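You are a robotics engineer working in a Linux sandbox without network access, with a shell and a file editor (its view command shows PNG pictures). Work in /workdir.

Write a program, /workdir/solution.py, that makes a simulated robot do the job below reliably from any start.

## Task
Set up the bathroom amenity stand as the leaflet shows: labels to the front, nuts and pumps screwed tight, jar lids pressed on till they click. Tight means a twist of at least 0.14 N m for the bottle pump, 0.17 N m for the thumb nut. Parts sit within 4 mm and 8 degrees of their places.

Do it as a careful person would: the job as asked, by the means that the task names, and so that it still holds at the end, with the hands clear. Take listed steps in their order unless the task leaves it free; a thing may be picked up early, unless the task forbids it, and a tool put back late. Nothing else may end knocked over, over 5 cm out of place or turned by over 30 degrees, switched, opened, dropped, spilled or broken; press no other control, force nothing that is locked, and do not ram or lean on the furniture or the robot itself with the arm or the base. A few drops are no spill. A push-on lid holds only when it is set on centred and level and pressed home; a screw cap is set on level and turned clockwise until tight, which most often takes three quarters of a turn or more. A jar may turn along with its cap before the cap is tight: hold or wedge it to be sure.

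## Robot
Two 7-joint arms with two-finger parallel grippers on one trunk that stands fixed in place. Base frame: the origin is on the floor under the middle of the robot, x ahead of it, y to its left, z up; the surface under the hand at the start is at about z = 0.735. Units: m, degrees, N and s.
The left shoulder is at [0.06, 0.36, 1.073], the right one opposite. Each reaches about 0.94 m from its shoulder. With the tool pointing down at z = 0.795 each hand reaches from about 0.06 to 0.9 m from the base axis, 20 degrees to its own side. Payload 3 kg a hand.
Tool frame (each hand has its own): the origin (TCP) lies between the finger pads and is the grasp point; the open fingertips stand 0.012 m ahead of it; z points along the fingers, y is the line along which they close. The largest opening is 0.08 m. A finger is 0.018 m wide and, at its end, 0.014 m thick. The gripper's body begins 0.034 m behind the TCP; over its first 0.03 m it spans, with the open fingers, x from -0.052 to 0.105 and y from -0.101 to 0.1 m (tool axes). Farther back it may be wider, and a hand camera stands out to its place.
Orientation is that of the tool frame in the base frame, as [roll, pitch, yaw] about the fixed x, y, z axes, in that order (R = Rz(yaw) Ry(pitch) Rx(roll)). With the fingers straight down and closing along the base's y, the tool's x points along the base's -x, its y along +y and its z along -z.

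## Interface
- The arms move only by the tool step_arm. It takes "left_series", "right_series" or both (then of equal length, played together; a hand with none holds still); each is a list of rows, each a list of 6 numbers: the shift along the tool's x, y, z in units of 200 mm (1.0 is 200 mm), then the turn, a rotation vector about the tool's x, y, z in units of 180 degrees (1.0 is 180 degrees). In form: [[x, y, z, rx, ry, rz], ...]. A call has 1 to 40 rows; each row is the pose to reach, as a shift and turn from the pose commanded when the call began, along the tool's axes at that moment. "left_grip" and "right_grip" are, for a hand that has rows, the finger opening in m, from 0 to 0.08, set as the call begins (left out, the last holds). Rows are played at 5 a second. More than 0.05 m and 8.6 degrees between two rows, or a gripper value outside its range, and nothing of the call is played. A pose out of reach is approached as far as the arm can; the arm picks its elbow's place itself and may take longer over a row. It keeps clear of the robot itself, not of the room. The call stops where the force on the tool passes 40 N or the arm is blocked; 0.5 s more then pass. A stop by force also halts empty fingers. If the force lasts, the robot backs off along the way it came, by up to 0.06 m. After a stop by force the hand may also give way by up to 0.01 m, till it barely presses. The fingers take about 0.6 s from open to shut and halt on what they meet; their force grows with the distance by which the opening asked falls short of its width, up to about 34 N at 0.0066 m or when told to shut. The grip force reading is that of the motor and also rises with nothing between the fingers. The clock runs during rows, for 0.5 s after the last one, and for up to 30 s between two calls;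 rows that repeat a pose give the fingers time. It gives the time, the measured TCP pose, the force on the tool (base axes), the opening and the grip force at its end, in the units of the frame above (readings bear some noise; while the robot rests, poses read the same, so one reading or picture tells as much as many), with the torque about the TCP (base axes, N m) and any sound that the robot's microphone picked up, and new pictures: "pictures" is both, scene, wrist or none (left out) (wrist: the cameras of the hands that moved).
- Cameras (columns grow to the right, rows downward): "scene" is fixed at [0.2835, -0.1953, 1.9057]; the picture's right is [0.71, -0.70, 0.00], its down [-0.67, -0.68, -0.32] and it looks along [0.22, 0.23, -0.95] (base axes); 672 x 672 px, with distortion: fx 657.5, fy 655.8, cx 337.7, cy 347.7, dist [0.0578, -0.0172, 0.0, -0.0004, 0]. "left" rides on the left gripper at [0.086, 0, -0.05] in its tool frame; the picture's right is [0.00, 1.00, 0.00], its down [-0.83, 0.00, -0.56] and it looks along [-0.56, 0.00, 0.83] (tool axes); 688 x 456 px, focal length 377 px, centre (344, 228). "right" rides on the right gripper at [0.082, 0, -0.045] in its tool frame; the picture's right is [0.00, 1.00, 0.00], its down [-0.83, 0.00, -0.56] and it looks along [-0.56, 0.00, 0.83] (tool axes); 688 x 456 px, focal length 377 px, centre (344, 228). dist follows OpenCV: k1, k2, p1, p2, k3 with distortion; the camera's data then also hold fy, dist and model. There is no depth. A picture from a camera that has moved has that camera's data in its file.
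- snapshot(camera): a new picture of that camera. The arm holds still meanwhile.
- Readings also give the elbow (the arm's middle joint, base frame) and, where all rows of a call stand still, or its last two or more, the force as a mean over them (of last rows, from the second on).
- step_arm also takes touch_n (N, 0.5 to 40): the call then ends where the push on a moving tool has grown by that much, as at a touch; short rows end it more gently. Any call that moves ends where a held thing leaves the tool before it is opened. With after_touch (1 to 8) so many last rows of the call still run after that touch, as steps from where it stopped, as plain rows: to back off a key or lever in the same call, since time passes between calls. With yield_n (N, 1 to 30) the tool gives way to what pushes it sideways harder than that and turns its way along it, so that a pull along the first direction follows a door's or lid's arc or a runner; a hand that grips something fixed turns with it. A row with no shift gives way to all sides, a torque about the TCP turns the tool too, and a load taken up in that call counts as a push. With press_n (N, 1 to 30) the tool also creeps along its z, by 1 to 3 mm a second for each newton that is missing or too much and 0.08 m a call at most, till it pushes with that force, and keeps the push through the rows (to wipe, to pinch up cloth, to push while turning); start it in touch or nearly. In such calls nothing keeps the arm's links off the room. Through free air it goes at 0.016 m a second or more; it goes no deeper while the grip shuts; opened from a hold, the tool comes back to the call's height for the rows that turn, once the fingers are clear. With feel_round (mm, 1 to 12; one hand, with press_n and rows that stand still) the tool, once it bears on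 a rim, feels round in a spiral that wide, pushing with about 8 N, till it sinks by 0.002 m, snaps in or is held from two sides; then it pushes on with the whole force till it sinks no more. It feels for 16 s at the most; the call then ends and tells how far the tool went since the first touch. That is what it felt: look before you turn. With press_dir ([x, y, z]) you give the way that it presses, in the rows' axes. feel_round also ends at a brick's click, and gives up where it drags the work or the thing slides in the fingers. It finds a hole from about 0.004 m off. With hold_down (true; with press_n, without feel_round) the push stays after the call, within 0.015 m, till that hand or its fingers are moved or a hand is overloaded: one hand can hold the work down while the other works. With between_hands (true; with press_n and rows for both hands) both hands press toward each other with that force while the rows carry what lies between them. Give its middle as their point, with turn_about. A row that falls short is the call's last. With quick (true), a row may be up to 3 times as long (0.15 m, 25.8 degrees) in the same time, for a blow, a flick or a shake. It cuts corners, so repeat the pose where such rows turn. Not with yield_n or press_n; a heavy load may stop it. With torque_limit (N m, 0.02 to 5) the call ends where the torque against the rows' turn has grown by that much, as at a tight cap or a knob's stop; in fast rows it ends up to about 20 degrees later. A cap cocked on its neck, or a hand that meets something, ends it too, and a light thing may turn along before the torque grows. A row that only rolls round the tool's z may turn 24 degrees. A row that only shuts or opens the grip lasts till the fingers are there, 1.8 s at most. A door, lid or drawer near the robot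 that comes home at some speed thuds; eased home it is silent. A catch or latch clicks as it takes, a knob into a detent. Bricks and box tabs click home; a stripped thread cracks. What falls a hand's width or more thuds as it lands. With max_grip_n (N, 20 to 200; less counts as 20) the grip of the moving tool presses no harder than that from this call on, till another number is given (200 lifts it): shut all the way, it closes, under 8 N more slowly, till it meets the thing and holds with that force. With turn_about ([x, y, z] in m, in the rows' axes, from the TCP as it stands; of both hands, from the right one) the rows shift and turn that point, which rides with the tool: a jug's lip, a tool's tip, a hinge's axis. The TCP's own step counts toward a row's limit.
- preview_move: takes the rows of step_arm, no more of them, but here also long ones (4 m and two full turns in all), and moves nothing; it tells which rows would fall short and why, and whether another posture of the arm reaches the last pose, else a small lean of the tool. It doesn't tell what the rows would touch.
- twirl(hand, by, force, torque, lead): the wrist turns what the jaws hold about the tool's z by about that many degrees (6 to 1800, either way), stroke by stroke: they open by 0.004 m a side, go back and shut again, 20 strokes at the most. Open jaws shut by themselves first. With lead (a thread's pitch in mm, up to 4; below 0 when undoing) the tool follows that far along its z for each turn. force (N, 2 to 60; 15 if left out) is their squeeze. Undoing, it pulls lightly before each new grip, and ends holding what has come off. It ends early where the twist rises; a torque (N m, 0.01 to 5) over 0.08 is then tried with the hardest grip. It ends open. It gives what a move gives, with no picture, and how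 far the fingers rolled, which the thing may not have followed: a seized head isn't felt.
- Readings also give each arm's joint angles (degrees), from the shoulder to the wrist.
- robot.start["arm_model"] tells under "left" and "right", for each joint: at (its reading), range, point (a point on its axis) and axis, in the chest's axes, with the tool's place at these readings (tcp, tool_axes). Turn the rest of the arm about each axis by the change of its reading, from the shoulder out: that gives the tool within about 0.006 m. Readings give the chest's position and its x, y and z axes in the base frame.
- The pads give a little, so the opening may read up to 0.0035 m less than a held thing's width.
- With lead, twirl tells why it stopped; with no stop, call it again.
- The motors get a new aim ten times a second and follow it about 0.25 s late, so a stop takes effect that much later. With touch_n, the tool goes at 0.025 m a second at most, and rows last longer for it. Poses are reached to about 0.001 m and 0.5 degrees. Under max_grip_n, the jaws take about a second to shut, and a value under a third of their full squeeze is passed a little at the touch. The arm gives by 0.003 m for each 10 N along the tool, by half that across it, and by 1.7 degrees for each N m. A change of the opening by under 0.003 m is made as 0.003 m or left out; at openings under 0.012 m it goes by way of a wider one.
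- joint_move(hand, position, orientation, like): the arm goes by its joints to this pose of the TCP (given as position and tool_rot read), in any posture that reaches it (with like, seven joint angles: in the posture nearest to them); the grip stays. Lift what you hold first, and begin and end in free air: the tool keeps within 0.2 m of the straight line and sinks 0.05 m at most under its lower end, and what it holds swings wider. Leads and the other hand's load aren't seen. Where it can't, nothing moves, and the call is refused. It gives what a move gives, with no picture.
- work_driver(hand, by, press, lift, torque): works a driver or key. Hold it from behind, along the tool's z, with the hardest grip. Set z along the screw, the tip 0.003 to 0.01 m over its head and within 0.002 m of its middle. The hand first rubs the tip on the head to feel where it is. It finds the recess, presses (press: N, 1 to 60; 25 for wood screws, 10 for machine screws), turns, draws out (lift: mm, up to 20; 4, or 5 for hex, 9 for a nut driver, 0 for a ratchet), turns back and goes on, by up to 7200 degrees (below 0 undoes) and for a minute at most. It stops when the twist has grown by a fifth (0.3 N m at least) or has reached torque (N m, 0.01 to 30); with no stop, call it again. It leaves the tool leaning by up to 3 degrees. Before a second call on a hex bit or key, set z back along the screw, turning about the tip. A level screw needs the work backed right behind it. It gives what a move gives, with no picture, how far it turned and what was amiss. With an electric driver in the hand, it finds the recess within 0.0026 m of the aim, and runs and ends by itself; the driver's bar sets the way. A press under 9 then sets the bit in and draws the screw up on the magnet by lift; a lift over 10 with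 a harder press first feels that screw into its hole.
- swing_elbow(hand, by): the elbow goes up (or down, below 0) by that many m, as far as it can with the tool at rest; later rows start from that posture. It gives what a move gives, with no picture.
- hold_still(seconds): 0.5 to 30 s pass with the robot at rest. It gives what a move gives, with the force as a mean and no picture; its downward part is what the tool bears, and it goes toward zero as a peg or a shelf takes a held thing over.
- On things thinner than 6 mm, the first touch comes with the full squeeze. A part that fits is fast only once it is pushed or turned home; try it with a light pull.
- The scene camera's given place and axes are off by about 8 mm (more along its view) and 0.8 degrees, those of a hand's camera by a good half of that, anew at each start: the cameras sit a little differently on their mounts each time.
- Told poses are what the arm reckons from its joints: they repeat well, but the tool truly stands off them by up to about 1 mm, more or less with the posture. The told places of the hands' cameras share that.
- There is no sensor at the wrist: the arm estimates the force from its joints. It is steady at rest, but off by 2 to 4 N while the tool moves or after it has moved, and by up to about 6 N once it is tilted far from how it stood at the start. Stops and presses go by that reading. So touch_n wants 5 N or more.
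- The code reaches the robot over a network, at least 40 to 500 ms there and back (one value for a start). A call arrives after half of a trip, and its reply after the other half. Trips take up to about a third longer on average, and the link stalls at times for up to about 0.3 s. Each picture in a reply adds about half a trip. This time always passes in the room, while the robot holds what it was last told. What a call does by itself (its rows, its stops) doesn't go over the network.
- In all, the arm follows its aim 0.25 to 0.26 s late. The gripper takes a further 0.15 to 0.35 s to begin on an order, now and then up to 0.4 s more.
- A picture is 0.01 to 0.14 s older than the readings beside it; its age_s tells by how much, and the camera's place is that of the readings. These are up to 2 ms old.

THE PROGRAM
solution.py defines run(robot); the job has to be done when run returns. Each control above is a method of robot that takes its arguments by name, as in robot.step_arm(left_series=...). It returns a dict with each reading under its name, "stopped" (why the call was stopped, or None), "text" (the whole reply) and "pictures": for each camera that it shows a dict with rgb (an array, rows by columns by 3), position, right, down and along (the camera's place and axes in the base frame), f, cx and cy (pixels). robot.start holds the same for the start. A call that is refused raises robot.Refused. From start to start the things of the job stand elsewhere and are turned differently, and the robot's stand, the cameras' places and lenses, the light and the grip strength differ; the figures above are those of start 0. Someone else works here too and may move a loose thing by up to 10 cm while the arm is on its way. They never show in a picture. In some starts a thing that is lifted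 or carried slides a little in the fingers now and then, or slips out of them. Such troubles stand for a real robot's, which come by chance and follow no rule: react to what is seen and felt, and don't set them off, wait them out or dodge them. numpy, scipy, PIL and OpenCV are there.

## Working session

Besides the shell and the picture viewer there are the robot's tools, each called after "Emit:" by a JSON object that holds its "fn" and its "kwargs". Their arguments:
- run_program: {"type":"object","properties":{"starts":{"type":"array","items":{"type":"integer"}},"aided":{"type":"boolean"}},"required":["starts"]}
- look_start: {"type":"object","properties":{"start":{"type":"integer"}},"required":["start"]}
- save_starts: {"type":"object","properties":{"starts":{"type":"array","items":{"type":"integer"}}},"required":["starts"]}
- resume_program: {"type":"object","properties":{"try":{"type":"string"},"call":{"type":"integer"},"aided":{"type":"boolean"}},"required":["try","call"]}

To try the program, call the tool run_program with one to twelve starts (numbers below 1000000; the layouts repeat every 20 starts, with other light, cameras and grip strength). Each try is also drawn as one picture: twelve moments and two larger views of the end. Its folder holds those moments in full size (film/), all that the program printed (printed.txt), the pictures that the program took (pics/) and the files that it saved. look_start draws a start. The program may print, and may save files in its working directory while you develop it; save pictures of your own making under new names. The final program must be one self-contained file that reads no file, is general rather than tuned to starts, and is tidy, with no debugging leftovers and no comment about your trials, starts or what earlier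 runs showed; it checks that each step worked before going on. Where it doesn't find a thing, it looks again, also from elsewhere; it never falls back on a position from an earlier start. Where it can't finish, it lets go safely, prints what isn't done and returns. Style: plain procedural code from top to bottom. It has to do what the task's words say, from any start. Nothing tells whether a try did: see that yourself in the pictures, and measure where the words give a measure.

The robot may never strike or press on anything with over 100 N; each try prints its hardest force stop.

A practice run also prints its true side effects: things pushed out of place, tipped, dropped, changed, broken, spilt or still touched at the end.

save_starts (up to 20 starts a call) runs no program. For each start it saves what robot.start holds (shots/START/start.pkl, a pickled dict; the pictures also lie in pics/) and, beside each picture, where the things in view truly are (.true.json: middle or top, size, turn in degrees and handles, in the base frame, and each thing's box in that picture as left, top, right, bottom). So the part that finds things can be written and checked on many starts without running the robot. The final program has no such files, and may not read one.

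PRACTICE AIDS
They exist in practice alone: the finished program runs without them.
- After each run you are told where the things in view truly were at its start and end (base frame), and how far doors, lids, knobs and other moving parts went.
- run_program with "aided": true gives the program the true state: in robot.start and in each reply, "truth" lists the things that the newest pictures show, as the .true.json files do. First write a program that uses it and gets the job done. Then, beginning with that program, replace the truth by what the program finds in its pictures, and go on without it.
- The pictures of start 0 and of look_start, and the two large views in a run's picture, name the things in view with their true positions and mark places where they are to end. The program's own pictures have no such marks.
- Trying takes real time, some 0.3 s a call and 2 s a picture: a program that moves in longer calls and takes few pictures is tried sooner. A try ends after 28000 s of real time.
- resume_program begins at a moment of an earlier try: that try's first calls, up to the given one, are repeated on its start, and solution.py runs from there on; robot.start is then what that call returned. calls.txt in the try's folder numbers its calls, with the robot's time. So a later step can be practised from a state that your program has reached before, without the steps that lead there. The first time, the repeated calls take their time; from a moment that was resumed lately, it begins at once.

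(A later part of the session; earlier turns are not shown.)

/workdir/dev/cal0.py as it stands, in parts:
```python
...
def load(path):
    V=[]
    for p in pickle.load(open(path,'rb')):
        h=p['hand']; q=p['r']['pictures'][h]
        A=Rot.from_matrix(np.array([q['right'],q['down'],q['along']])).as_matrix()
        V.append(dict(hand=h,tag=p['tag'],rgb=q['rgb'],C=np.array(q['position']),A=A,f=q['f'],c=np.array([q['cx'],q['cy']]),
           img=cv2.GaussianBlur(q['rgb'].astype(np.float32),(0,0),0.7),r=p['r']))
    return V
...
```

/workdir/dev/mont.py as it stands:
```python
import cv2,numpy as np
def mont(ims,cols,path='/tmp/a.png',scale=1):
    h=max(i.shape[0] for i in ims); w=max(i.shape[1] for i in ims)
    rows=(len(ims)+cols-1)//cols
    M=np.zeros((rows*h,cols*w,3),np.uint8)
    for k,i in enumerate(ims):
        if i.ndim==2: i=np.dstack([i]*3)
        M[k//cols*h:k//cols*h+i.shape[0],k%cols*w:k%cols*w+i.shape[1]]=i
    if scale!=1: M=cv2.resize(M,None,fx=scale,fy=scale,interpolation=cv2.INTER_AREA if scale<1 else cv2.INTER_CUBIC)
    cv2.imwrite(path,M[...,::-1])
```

```bash
cd /workdir && python3 - <<'E'
import json,glob,numpy as np
ab={'tooth mug':'M','cotton bud jar':'Jb','cotton pad jar':'Jp','soap dish':'D','shampoo bottle':'Bo','shower gel bottle':'Bg','body lotion bottle':'Bp','thumb nut':'N','soap bar':'S'}
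for s in range(20):
    T={}
    for f in sorted(glob.glob(f'shots/{s}/pics/*.true.json')):
        for o in json.load(open(f))['things']:
            T[(o['name'],tuple(o['centre']))]=o
    bar=[k[1] for k in T if k[0]=='locking bar']
    pm=[k[1] for k in T if k[0]=='small sign']
    o0=np.array(bar[0][:2])-[.155,0] if bar else np.array(pm[0][:2])-[.035,-.405]
    print(s,np.round(o0,3),' '.join(f"{ab.get(k[0],'L')}({(k[1][0]-o0[0])*1e3:.0f},{(k[1][1]-o0[1])*1e3:.0f}{',t%d'%T[k]['tilt'] if T[k]['tilt'] else ''})" for k in sorted(T) if 'pump' not in k[0] and 'locking' not in k[0] and 'sign' not in k[0]))
E
```

```text
0 [ 0.585 -0.02 ] Bp(-7,265) Jb(37,-255) Jp(37,-333) Bo(186,461,t19) Bg(7,360) S(-65,-446,t15) D(-156,240,t6) N(-55,345) N(-55,400) M(139,-240) M(146,-342)
1 [ 0.685 -0.17 ] Bp(47,242) Jb(37,-255) Jp(37,-333) Bo(48,420) Bg(47,316) S(-80,-399) D(-108,260) N(-55,345) N(-48,418) M(119,-266) M(162,-356)
2 [ 0.685 -0.02 ] Bp(169,481,t90) Jb(37,-255) Jp(37,-333) Bo(20,401) Bg(55,265) S(-94,-426) D(-129,-22,t15) N(-55,345) N(-55,400) M(133,-262) M(186,-342)
3 [ 0.685 -0.07 ] Bp(47,242) Jb(37,-255) Jp(22,-347) Bo(-8,385) Bg(62,315) S(-88,-436,t16) D(-169,219) N(-64,389) N(-55,345) M(117,-371) M(170,-267)
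4 [ 0.585 -0.02 ] Bp(14,248) Jb(37,-255) Jp(44,-321) Bo(70,424) Bg(42,343) S(-64,-442,t12) D(-55,265) N(-55,345) N(-44,411) M(127,-383) M(183,-270)
5 [ 0.585 -0.07 ] Bp(31,308) Jb(37,-255) Jp(37,-333) Bo(25,510,t90) Bg(28,375) S(-115,-421) D(-55,265) N(-55,345) N(-41,397) M(151,-286) M(258,-368,t88)
6 [ 0.635 -0.12 ] Bp(13,265) Jb(37,-255) Jp(37,-333) Bo(75,355) Bg(71,481,t90) S(-42,-408) D(-55,243) N(-55,345) N(-55,400) M(112,-270) M(135,-449,t16)
7 [0.635 0.08 ] Bp(-19,268) Jb(37,-255) Jp(37,-333) Bo(37,493,t90) Bg(37,344) S(-92,-435,t15) D(-132,68,t13) N(-55,400) N(-54,329) M(125,-457,t12) M(172,-347)
8 [ 0.635 -0.12 ] Bp(133,481,t90) Jb(29,-248) Jp(45,-352) Bo(16,381) Bg(47,316) S(-139,-420,t11) D(-155,195,t7) N(-55,400) N(-43,331) M(126,-427) M(133,-262)
9 [ 0.585 -0.12 ] Bp(-17,285) Jb(29,-251) Jp(37,-333) Bo(16,423) Bg(47,316) S(-116,-404) D(-123,255,t16) N(-55,345) N(-55,400) M(126,-384) M(178,-235)
10 [ 0.585 -0.02 ] Bp(47,242) Jb(37,-255) Jp(37,-333) Bo(47,479,t90) Bg(76,320) S(-71,-452,t18) D(-55,265) N(-55,400) N(-39,353) M(154,-237) M(256,-438,t88)
11 [ 0.585 -0.17 ] Bp(17,231) Jb(37,-255) Jp(37,-333) Bo(37,420) Bg(72,317) S(-90,-446,t12) D(-151,252,t7) N(-55,345) N(-55,400) M(102,-502,t88) M(122,-267)
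12 [0.635 0.03 ] Bp(77,232) Jb(37,-255) Jp(37,-333) Bo(9,236) Bg(16,330) S(-108,-419) D(-136,210,t12) N(-55,345) N(-55,400) M(108,-241) M(173,-342)
13 [0.685 0.03 ] Bp(47,242) Jb(37,-255) Jp(37,-333) Bo(2,495,t90) Bg(34,319) S(-48,-447,t11) D(-124,255,t11) N(-55,345) N(-55,400) M(170,-413) M(179,-305)
14 [ 0.585 -0.07 ] Bp(47,242) Jb(37,-255) Jp(37,-333) Bo(51,417) Bg(76,312) S(-68,-426) D(-47,246) N(-55,345) N(-44,392) M(112,-237) M(161,-346)
15 [ 0.685 -0.12 ] Bp(-6,253) Jb(37,-255) Jp(37,-333) Bo(12,426) Bg(47,316) S(-210,-446) D(-139,171,t11) N(-55,345) N(-55,400) M(117,-392) M(177,-225)
16 [ 0.685 -0.02 ] Bp(47,242) Jb(25,-261) Jp(37,-333) Bo(55,484,t90) Bg(47,316) S(-97,-449,t17) D(-55,265) N(-55,345) N(-55,400) M(164,-348) M(185,-259)
17 [ 0.585 -0.17 ] Bp(47,242) Jb(37,-255) Jp(37,-333) Bo(33,495,t90) Bg(72,366) S(-112,-421) D(-136,240,t12) N(-55,345) N(-55,400) M(123,-425) M(177,-246)
18 [ 0.685 -0.07 ] Bp(16,241) Jb(37,-255) Jp(51,-338) Bo(51,424) Bg(47,316) S(-89,-425) D(-55,265) N(-63,357) N(-55,400) M(150,-279) M(152,-416)
19 [ 0.635 -0.02 ] Bp(-17,246) Jb(37,-255) Jp(37,-333) Bo(20,457,t12) Bg(6,349) S(-57,-409) D(-137,253,t9) N(-55,345) N(-55,400) M(168,-329) M(177,-221)
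```

```bash
cd /workdir/dev && python3 - <<'E'
import pickle,cv2
from mont import mont
P=pickle.load(open('../runs/007_start14/pics.pkl','rb'))+pickle.load(open('../runs/007_start34/pics.pkl','rb'))
I=[]
for i in (0,3,4,7,9,10,15,16,21,22,25,31,33,35,39,45):
    p=P[i]; im=p['r']['pictures'][p['hand']]['rgb'].copy(); cv2.putText(im,p['tag'],(5,30),0,1,(255,255,0),2); I.append(im)
mont(I,4,scale=.6)
E
```

```text
(no output)
```

View /tmp/a.png

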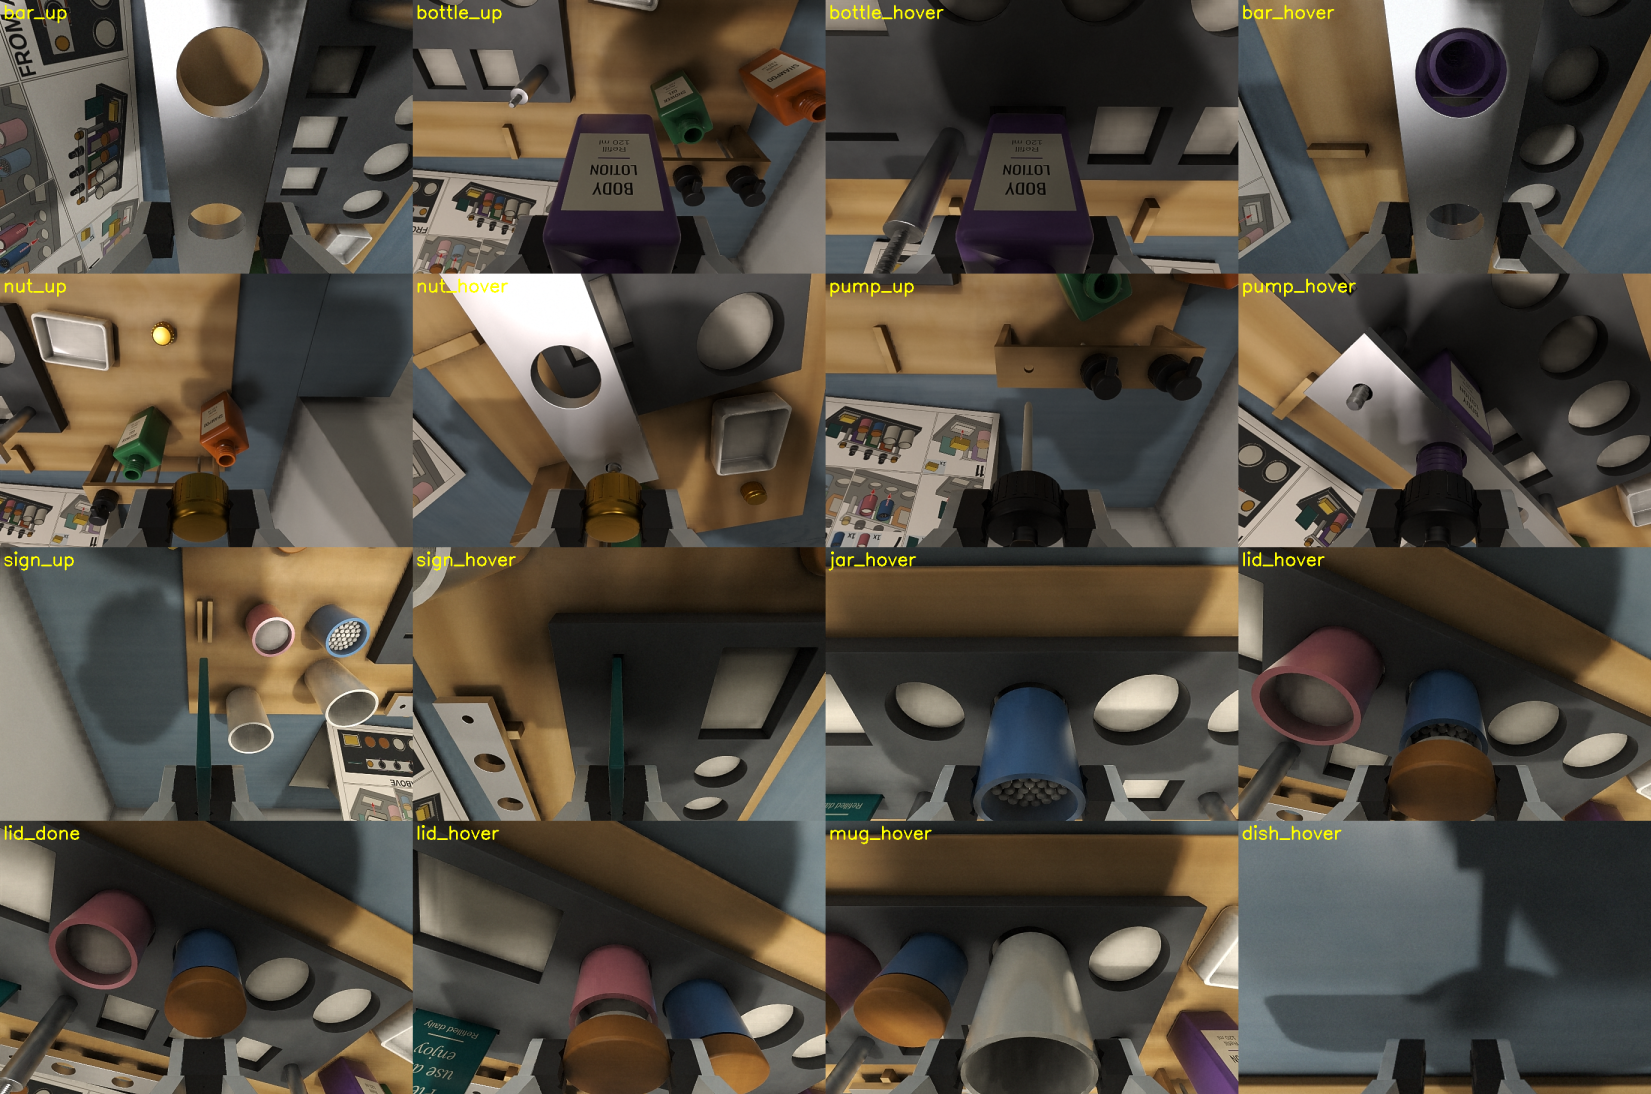

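```bash
cd /workdir/dev && python3 - <<'E'
import pickle,numpy as np
K,T,g=pickle.load(open('cal14.pkl','rb'))
print({k:round(float(v)*1e3,2) for k,v in g.items()}); print(K,T)
for s in range(20):
    st=pickle.load(open(f'../shots/{s}/start.pkl','rb'))
    o=[s,st['left_position'],st['right_position'],st['left_tool_rot'][2],st['right_tool_rot'][2]]
    for h in('left','right'):
        p=st['pictures'][h]; o+=[np.round((p['position']-np.array(st[h+'_position']))*1e3).tolist(),p['f'],p['cx'],p['cy'],p.get('dist'),p['rgb'].shape[:2]]
    print(*o)
E
cat ../runs/007_start14/log.txt | grep -v '^ #' | awk 'NR%6==0' | cut -c1-220 | head -30; ls ../runs/007_start14; tail -5 ../runs/007_start14/printed.txt
```

```text
{'xb': 45.0, 'xf': -45.05, 'yb': 42.0, 'pb': 65.06, 'wb': 22.47, 'ym1': 148.05, 'ym2': 78.02, 'rm': 27.11, 'yj1': 12.01, 'yj2': -50.04, 'rj': 22.6, 'yd': -132.18, 'dx': 27.65, 'dy': 38.8, 'depth': 10.51, 'sx0': -86.35, 'sx1': 84.35, 'sy0': -186.75, 'sy1': 186.64}
{'left': array([ 1.60889293e-03, -4.24190285e-04,  4.91038147e-03, -4.95002597e-04,
       -3.62274449e-03,  6.50452971e-03, -9.04094716e-10,  4.49632381e-08]), 'right': array([-4.24042064e-03,  2.65988949e-03, -4.75746178e-03, -6.90702088e-03,
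        3.67810874e-03,  2.63458043e-03,  9.70250903e-09,  4.61951098e-08])} {'left': array([ 0.58549312, -0.07017996,  0.76247138,  0.00119716,  0.00098797,
        0.00161545]), 'right': array([ 5.85816055e-01, -6.91083913e-02,  7.62161922e-01,  1.01997734e-03,
       -7.06673711e-05,  1.34607898e-03])}
0 [0.5072, 0.2176, 1.0742] [0.5889, -0.1503, 1.0534] -180.0 179.9 [-86.0, 0.0, 50.0] 376.7 344.0 228.0 None (456, 688) [-82.0, 1.0, 45.0] 376.7 344.0 228.0 None (456, 688)
1 [0.5024, 0.1024, 1.0362] [0.4782, -0.2752, 1.07] 179.9 -180.0 [-89.0, -0.0, 49.0] 376.7 344.0 228.0 None (456, 688) [-87.0, -0.0, 50.0] 376.7 344.0 228.0 None (456, 688)
2 [0.5238, 0.8199, 1.0459] [0.6266, -0.181, 1.0185] -180.0 -180.0 [-87.0, 0.0, 51.0] 376.7 344.0 228.0 None (456, 688) [-87.0, 0.0, 50.0] 376.7 344.0 228.0 None (456, 688)
3 [0.6134, 0.1962, 1.057] [0.5782, -0.2409, 1.0748] 179.8 -180.0 [-86.0, 0.0, 51.0] 376.7 344.0 228.0 None (456, 688) [-87.0, -0.0, 49.0] 376.7 344.0 228.0 None (456, 688)
4 [0.4716, 0.2262, 1.0684] [0.5506, -0.2215, 1.021] -180.0 -179.8 [-86.0, 0.0, 51.0] 376.7 344.0 228.0 None (456, 688) [-85.0, -0.0, 50.0] 376.7 344.0 228.0 None (456, 688)
5 [0.6052, 0.2511, 1.0285] [0.5302, -0.1862, 1.0892] 179.8 -179.9 [-86.0, 1.0, 50.0] 376.7 344.0 228.0 None (456, 688) [-86.0, 1.0, 50.0] 376.7 344.0 228.0 None (456, 688)
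6 [0.5199, 0.1332, 1.0863] [0.5006, -0.2747, 1.0818] -180.0 -179.9 [-87.0, -0.0, 51.0] 376.7 344.0 228.0 None (456, 688) [-87.0, -1.0, 50.0] 376.7 344.0 228.0 None (456, 688)
7 [0.526, 0.3039, 1.0031] [0.5076, -0.1866, 1.0103] -180.0 -180.0 [-86.0, 0.0, 51.0] 376.7 344.0 228.0 None (456, 688) [-86.0, -1.0, 50.0] 376.7 344.0 228.0 None (456, 688)
8 [0.5521, 0.1334, 1.0964] [0.4683, -0.2203, 1.041] 180.0 180.0 [-86.0, 0.0, 51.0] 376.7 344.0 228.0 None (456, 688) [-86.0, 1.0, 50.0] 376.7 344.0 228.0 None (456, 688)
9 [0.6276, 0.1801, 1.0786] [0.6162, -0.2635, 1.1011] 180.0 180.0 [-86.0, -0.0, 51.0] 376.7 344.0 228.0 None (456, 688) [-86.0, -1.0, 50.0] 376.7 344.0 228.0 None (456, 688)
10 [0.6209, 0.3204, 1.0291] [0.6594, -0.2206, 1.1009] 179.9 180.0 [-87.0, 0.0, 51.0] 376.7 344.0 228.0 None (456, 688) [-87.0, 1.0, 50.0] 376.7 344.0 228.0 None (456, 688)
11 [0.5956, 0.121, 1.0714] [0.4498, -0.3552, 1.0447] 180.0 -179.9 [-86.0, 0.0, 50.0] 376.7 344.0 228.0 None (456, 688) [-87.0, 0.0, 50.0] 376.7 344.0 228.0 None (456, 688)
12 [0.561, 0.3569, 1.0416] [0.6438, -0.1402, 1.0478] -179.9 -180.0 [-86.0, -0.0, 50.0] 376.7 344.0 228.0 None (456, 688) [-86.0, -1.0, 50.0] 376.7 344.0 228.0 None (456, 688)
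13 [0.5355, 0.318, 1.0493] [0.6088, -0.1803, 1.0093] -180.0 -180.0 [-86.0, -0.0, 51.0] 376.7 344.0 228.0 None (456, 688) [-87.0, 0.0, 50.0] 376.7 344.0 228.0 None (456, 688)
14 [0.5487, 0.1688, 1.0413] [0.5489, -0.2922, 1.0557] 179.9 -180.0 [-86.0, 1.0, 51.0] 376.7 344.0 228.0 None (456, 688) [-86.0, 1.0, 50.0] 376.7 344.0 228.0 None (456, 688)
15 [0.6425, 0.1561, 1.0128] [0.5582, -0.3542, 1.0706] -180.0 179.9 [-86.0, -0.0, 51.0] 376.7 344.0 228.0 None (456, 688) [-86.0, -0.0, 50.0] 376.7 344.0 228.0 None (456, 688)
16 [0.5346, 0.3142, 1.0318] [0.4963, -0.2125, 1.0776] 179.9 180.0 [-87.0, 0.0, 51.0] 376.7 344.0 228.0 None (456, 688) [-87.0, -0.0, 50.0] 376.7 344.0 228.0 None (456, 688)
17 [0.6175, 0.132, 1.0642] [0.5576, -0.3142, 1.05] 179.9 -180.0 [-86.0, 0.0, 51.0] 376.7 344.0 228.0 None (456, 688) [-85.0, -1.0, 50.0] 376.7 344.0 228.0 None (456, 688)
18 [0.5097, 0.2064, 1.0765] [0.5123, -0.1753, 1.0983] 180.0 -179.9 [-86.0, 0.0, 50.0] 376.7 344.0 228.0 None (456, 688) [-86.0, 1.0, 50.0] 376.7 344.0 228.0 None (456, 688)
19 [0.5307, 0.3161, 1.0676] [0.6454, -0.2032, 1.0155] -180.0 180.0 [-86.0, 0.0, 51.0] 376.7 344.0 228.0 None (456, 688) [-87.0, 0.0, 50.0] 376.7 344.0 228.0 None (456, 688)
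right bar t 12.4 err [ 0.4 -0.5 -0.1] [-0. -0.  0.] None [-1.4, -0.2, 1.1] [12.1, 59.1, 15.3, 73.7, -17.4, 49.4, -58.4] 0.0378
right  t 25.6 err [0. 0. 0.] [0. 0. 0.] None [-0.1, 0.9, 0.6] [20.0, 26.0, 11.3, 145.9, -30.7, 10.0, -29.7] 0.0547
left  t 38.5 err [ 0.  -0.3  0.6] [ 0.  -0.  -0.1] None [-1.1, 0.6, 0.5] [15.7, 31.3, 2.5, 115.5, -2.4, 33.3, 19.7] 0.06
left bottle_seat t 50.5 err [ 0.3 -0.2  2.4] [ 0.  -0.  -0.1] stopped in row 13 (left hand): the force on the tool changed by as much as was asked; the commanded pose now lies on the row's line, as far along as the tool 
right  t 64.4 err [0.3 0.1 0.2] [ 0.1 -0.  -0.2] None [-0.8, 1.4, 0.4] [14.9, 18.5, 17.9, 148.8, -22.5, 14.5, -36.1] 0.0547
right bar_hover t 74.1 err [ 1.1 -0.  -0.2] [-0.2 -0.   0.2] None [-0.6, -1.1, -1.2] [10.8, 35.9, 21.8, 100.8, -17.7, 46.8, -49.1] 0.0378
left  t 89.2 err [-0.8  0.8 -0.5] [-0.1  0.1  0.1] None [-1.2, -0.1, -0.6] [9.8, -2.9, -5.4, 138.4, -0.2, 44.6, 4.7] 0.0399
left  t 101.9 err [-0.3  0.6 -0.5] [ 0.12 -0.26 -0.  ] None [-0.2, 1.2, -1.4] [25.1, 29.4, 0.5, 109.1, -0.7, 41.3, 96.0] 0.022
left  t 123.6 err [0.  0.3 0. ] [ 0.09 -0.03 -0.3 ] None [-1.1, 1.3, -0.6] [25.3, 30.3, 0.3, 108.8, 0.4, 40.8, 95.5] 0.022
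left  t 152.3 err [0.2 0.1 0. ] [-0.  -0.  -0.5] None [-0.4, -0.3, 1.9] [25.6, 30.6, 0.0, 108.9, 0.6, 40.5, 95.4] 0.022
left  t 180.7 err [-0.4 -0.4  0.5] [ 0.  -0.  -0.5] None [-1.7, 0.0, 1.3] [26.7, 30.9, -1.2, 108.7, 1.2, 40.4, 95.0] 0.022
left  t 238.4 err [0. 0. 0.] [0. 0. 0.] None [-0.8, 0.9, 0.4] [-12.6, 39.8, 41.5, 107.1, -35.5, 46.8, -155.9] 0.0405
left  t 251.2 err [0.7 0.4 0.1] [ 0. -0. -0.] None [0.6, -0.6, 1.1] [6.6, 41.9, 8.8, 92.7, -8.2, 46.0, 18.9] 0.0454
left  t 263.4 err [-0.2 -0.2  0. ] [-0.15  0.13 -0.3 ] None [-0.3, -0.6, 1.6] [32.8, 45.0, 7.4, 81.0, -6.1, 54.4, 91.3] 0.0295
left  t 278.3 err [-0.6 -0.7  0.1] [ 0.33 -0.54 -0.4 ] None [-0.3, 1.6, 0.5] [34.3, 45.8, 5.5, 81.3, -5.4, 53.2, 91.5] 0.0289
left  t 306.4 err [-0.5 -0.4 -0.1] [ 0.08 -0.06 -0.4 ] None [-0.8, 1.0, -0.5] [33.3, 46.6, 6.7, 81.2, -5.9, 52.5, 91.5] 0.0295
calls.txt
film
film.png
log.txt
pics
pics.pkl
printed.txt
solution.py
```

```bash
cd /workdir && df -h . /tmp | cat; du -sh runs; ls runs/007_start14/pics | head -20; cat runs/007_start14/pics/$(ls runs/007_start14/pics | sed -n 8p) | head -c 600; echo; head -12 runs/007_start14/calls.txt | cut -c1-200; cat dev/side.py; grep -n "stopped" runs/007_start14/log.txt | head -3 | cut -c1-420; grep -h -o "heard[^']*" runs/*/log.txt | sort | uniq -c
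```

```text
Filesystem      Size  Used Avail Use% Mounted on
/dev/vda        252G  1.8G   80G   3% /
/dev/vda        252G  1.8G   80G   3% /
260M	runs
000_left.json
000_left.png
000_right.json
000_right.png
000_scene.json
000_scene.png
009_right.json
009_right.png
013_right.json
013_right.png
017_right.json
017_right.png
026_left.json
026_left.png
030_left.json
030_left.png
034_left.json
034_left.png
043_right.json
043_right.png
�PNG

IHDR��9�N�IDATx^l�i��iv߇�r3�枕YkW�����̊M ��%� H�C+�m����ی`P��E�BD�e�&!��3�٧gz�����-+��޼����wޛU�NOU��{��y��<����,����s�������������������Nooowh`�54<�����v:�f��?�{_��,.��/���u:��dg���?8<�o������vw������\g������v�;������?�����y��鹹�����@kx0���� ��p����������@�588������������#�����[�~�7khtt��������\�5488<26622���~wsk�_n��1?;�������n���1��Ѽ��G�~��ǎ���J�y���<����`F�?���|�q�����g���՛��>�������<r>7�������pk������k�"���G�92:���������n�ip/�6��2���+������d���so��G�گ�ʿ���?~����ˢ9r���_��\�lm
1 2.0 s step_arm
2 3.5 s step_arm
3 6.8 s step_arm
4 8.5 s step_arm
5 10.4 s step_arm
6 12.4 s step_arm
7 14.1 s step_arm
8 17.0 s step_arm
9 19.3 s step_arm
10 20.4 s step_arm
11 23.9 s step_arm
12 25.6 s step_arm
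from cal0 import *
K,TS,G=pickle.load(open('cal14.pkl','rb'))
def side(v,org,ax,w,z0,z1,res,grid=10,gain=1.5):
    us=np.arange(-w,w,res);zs=np.arange(z1,z0,-res);U,Z=np.meshgrid(us,zs)
    X=np.array(org)+U.reshape(-1,1)*1e-3*np.array(ax)+Z.reshape(-1,1)*1e-3*np.array([0,0,1])
    uv=proj(v,K[v['hand']],X).reshape(*U.shape,2).astype(np.float32)
    im=np.clip(cv2.remap(v['rgb'],uv[...,0],uv[...,1],cv2.INTER_CUBIC)*gain,0,255).astype(np.uint8)
    for z in np.arange(np.ceil(z0/grid)*grid,z1+1,grid):
        r=int(round((z1-z)/res));cv2.putText(im,f'{z:.0f}',(0,r+4),0,0.35,(255,0,0))
        for u in np.arange(-(w//grid)*grid,w,grid): cv2.drawMarker(im,(int(round((u+w)/res)),r),(255,0,0) if u else (0,255,0),0,3)
    return im
if __name__=='__main__':
    V={v['tag']+str(i):v for i,v in enumerate(load('../runs/005_start14/pics.pkl'))};print(list(V))
    V={v['tag']:v for v in V.values()}
    L=lambda t:V[t]['r']['left_position']
    mont([side(V['hand_yz'],L('hand_yz'),[1,0,0],120,-20,200,0.5,20),side(V['hand_xz'],L('hand_xz'),[1,0,0],120,-20,200,0.5,20),side(V['hand_yz'],L('hand_yz'),[1,0,0],70,-20,60,0.3,10),
      side(V['pump_side'],L('pump_side'),[1,0,0],45,-95,35,0.28),side(V['nut_side'],L('nut_side'),[1,0,0],25,-25,25,0.11,5),side(V['lid_side'],V['lid_side']['r']['right_position'],[-1,0,0],30,-25,25,0.13,5)],3)
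12:right barpark_seat t 23.9 err [0.7 0.  2.7] [-0.2 -0.   0.1] stopped in row 12 (right hand): the force on the tool changed by as much as was asked; the commanded pose now lies on the row's line, as far along as the tool got [-0.4, 0.8, 0.8] [20.0, 26.0, 11.3, 145.9, -30.7, 10.0, -29.7] 0.0378
13: # barpark seat [ 0.0007  0.     -0.0003] ["stopped in row 12 (right hand): the force on the tool changed by as much as was asked; the commanded pose now lies on the row's line, as far along as "] mz 0.22 f [-0.4, 0.8, 0.8] [0.4007, -0.1, 0.7482] -89.9 t 23.9 real 22
27:left bottle_seat t 50.5 err [ 0.3 -0.2  2.4] [ 0.  -0.  -0.1] stopped in row 13 (left hand): the force on the tool changed by as much as was asked; the commanded pose now lies on the row's line, as far along as the tool got [0.2, 0.1, 1.4] [33.1, 49.8, 6.9, 80.5, -7.0, 50.1, 42.0] 0.0439
      2 heard: snap
```

```bash
cd /workdir/dev && python3 - <<'E'
from cal0 import *
V=load('../runs/005_start14/pics.pkl')
I=[]
for v in V:
    print(v['tag'],v['hand'],v['r']['left_position'],v['r']['left_tool_rot'],v['r']['right_position'],v['r']['right_tool_rot'],v['r']['left_joint angles'][6])
    if v['tag'].startswith('hand'): I.append(np.clip(v['rgb']*1.3,0,255).astype(np.uint8))
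mont(I,2)
E
```

```text
hand_xz right [0.4702, 0.1503, 0.9799] [180.0, 0.0, 179.9] [0.4699, -0.0906, 1.0837] [180.0, 55.7, -90.0] 25.7
hand_yz right [0.47, 0.15, 0.9798] [-179.8, -0.1, 90.2] [0.4698, -0.0907, 1.0838] [180.0, 55.7, -90.0] -63.2
hand_xz2 right [0.4701, 0.1497, 0.98] [179.8, -0.4, -0.2] [0.4699, -0.0907, 1.0838] [180.0, 55.7, -90.0] -152.8
pump_above left [0.7308, 0.2525, 0.9211] [180.0, 0.0, 179.8] [0.4696, -0.0907, 1.0839] [180.0, 55.7, -90.0] 10.1
pump_at left [0.73, 0.2522, 0.8372] [179.9, 0.1, 179.9] [0.4698, -0.0907, 1.0838] [180.0, 55.7, -90.0] 10.5
pump_up left [0.7297, 0.2536, 0.9494] [-180.0, -0.1, -179.8] [0.47, -0.0906, 1.0837] [180.0, 55.7, -90.0] 10.2
pump_up left [0.4702, 0.15, 0.9801] [-180.0, -0.1, -179.9] [0.4701, -0.0907, 1.0837] [180.0, 55.7, -90.0] 25.8
pump_side right [0.4706, 0.1496, 0.9804] [-180.0, 0.0, -179.9] [0.4693, 0.0207, 1.0034] [180.0, 55.7, -90.0] 25.8
pump_under right [0.4698, 0.1495, 1.0498] [-180.0, 0.0, -179.8] [0.4692, 0.0207, 1.0035] [180.0, 55.7, -90.0] 25.0
nut_above left [0.53, 0.2746, 0.8004] [-179.8, 0.1, 180.0] [0.469, 0.0207, 1.0036] [180.0, 55.7, -90.0] 11.5
nut_at left [0.5309, 0.2756, 0.7591] [179.8, -0.1, 180.0] [0.4692, 0.0207, 1.0035] [180.0, 55.7, -90.0] 12.5
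nut_up left [0.5292, 0.2755, 0.9496] [-179.8, 0.1, 180.0] [0.4695, 0.0207, 1.0032] [179.9, 55.7, -90.1] 9.8
nut_side right [0.4739, 0.0892, 0.9558] [-175.6, -1.6, -177.4] [0.4719, 0.0092, 1.0087] [-178.0, 58.8, -89.7] 29.8
nut_under right [0.4714, 0.091, 0.9613] [-177.1, -2.6, -177.2] [0.4727, 0.0087, 1.0121] [-177.3, 59.3, -89.4] 31.1
lid_above right [0.4502, 0.2995, 0.9998] [-179.9, 0.1, -179.8] [0.5254, -0.3901, 0.8002] [-179.8, 0.0, -179.7] 6.2
lid_up right [0.4503, 0.2993, 0.9997] [-179.9, 0.1, -179.9] [0.5236, -0.3898, 0.9599] [179.8, 0.2, -180.0] 6.2
lid_side left [0.4702, 0.0096, 0.991] [-179.4, 55.4, 90.7] [0.4696, -0.1, 0.9591] [-179.9, 0.2, -179.8] -127.0
rhand left [0.4697, 0.141, 1.0635] [179.5, 55.9, 89.7] [0.4696, -0.0996, 0.9591] [-179.9, 0.2, -179.8] -118.3
post left [0.5757, 0.1061, 0.9062] [-178.4, 32.4, 153.8] [0.4696, -0.0996, 0.9592] [-179.9, 0.2, -179.8] -72.5
post left [0.5884, 0.1971, 0.8951] [-179.9, 34.8, 150.1] [0.4697, -0.0994, 0.9592] [-179.9, 0.2, -179.8] -106.2
```

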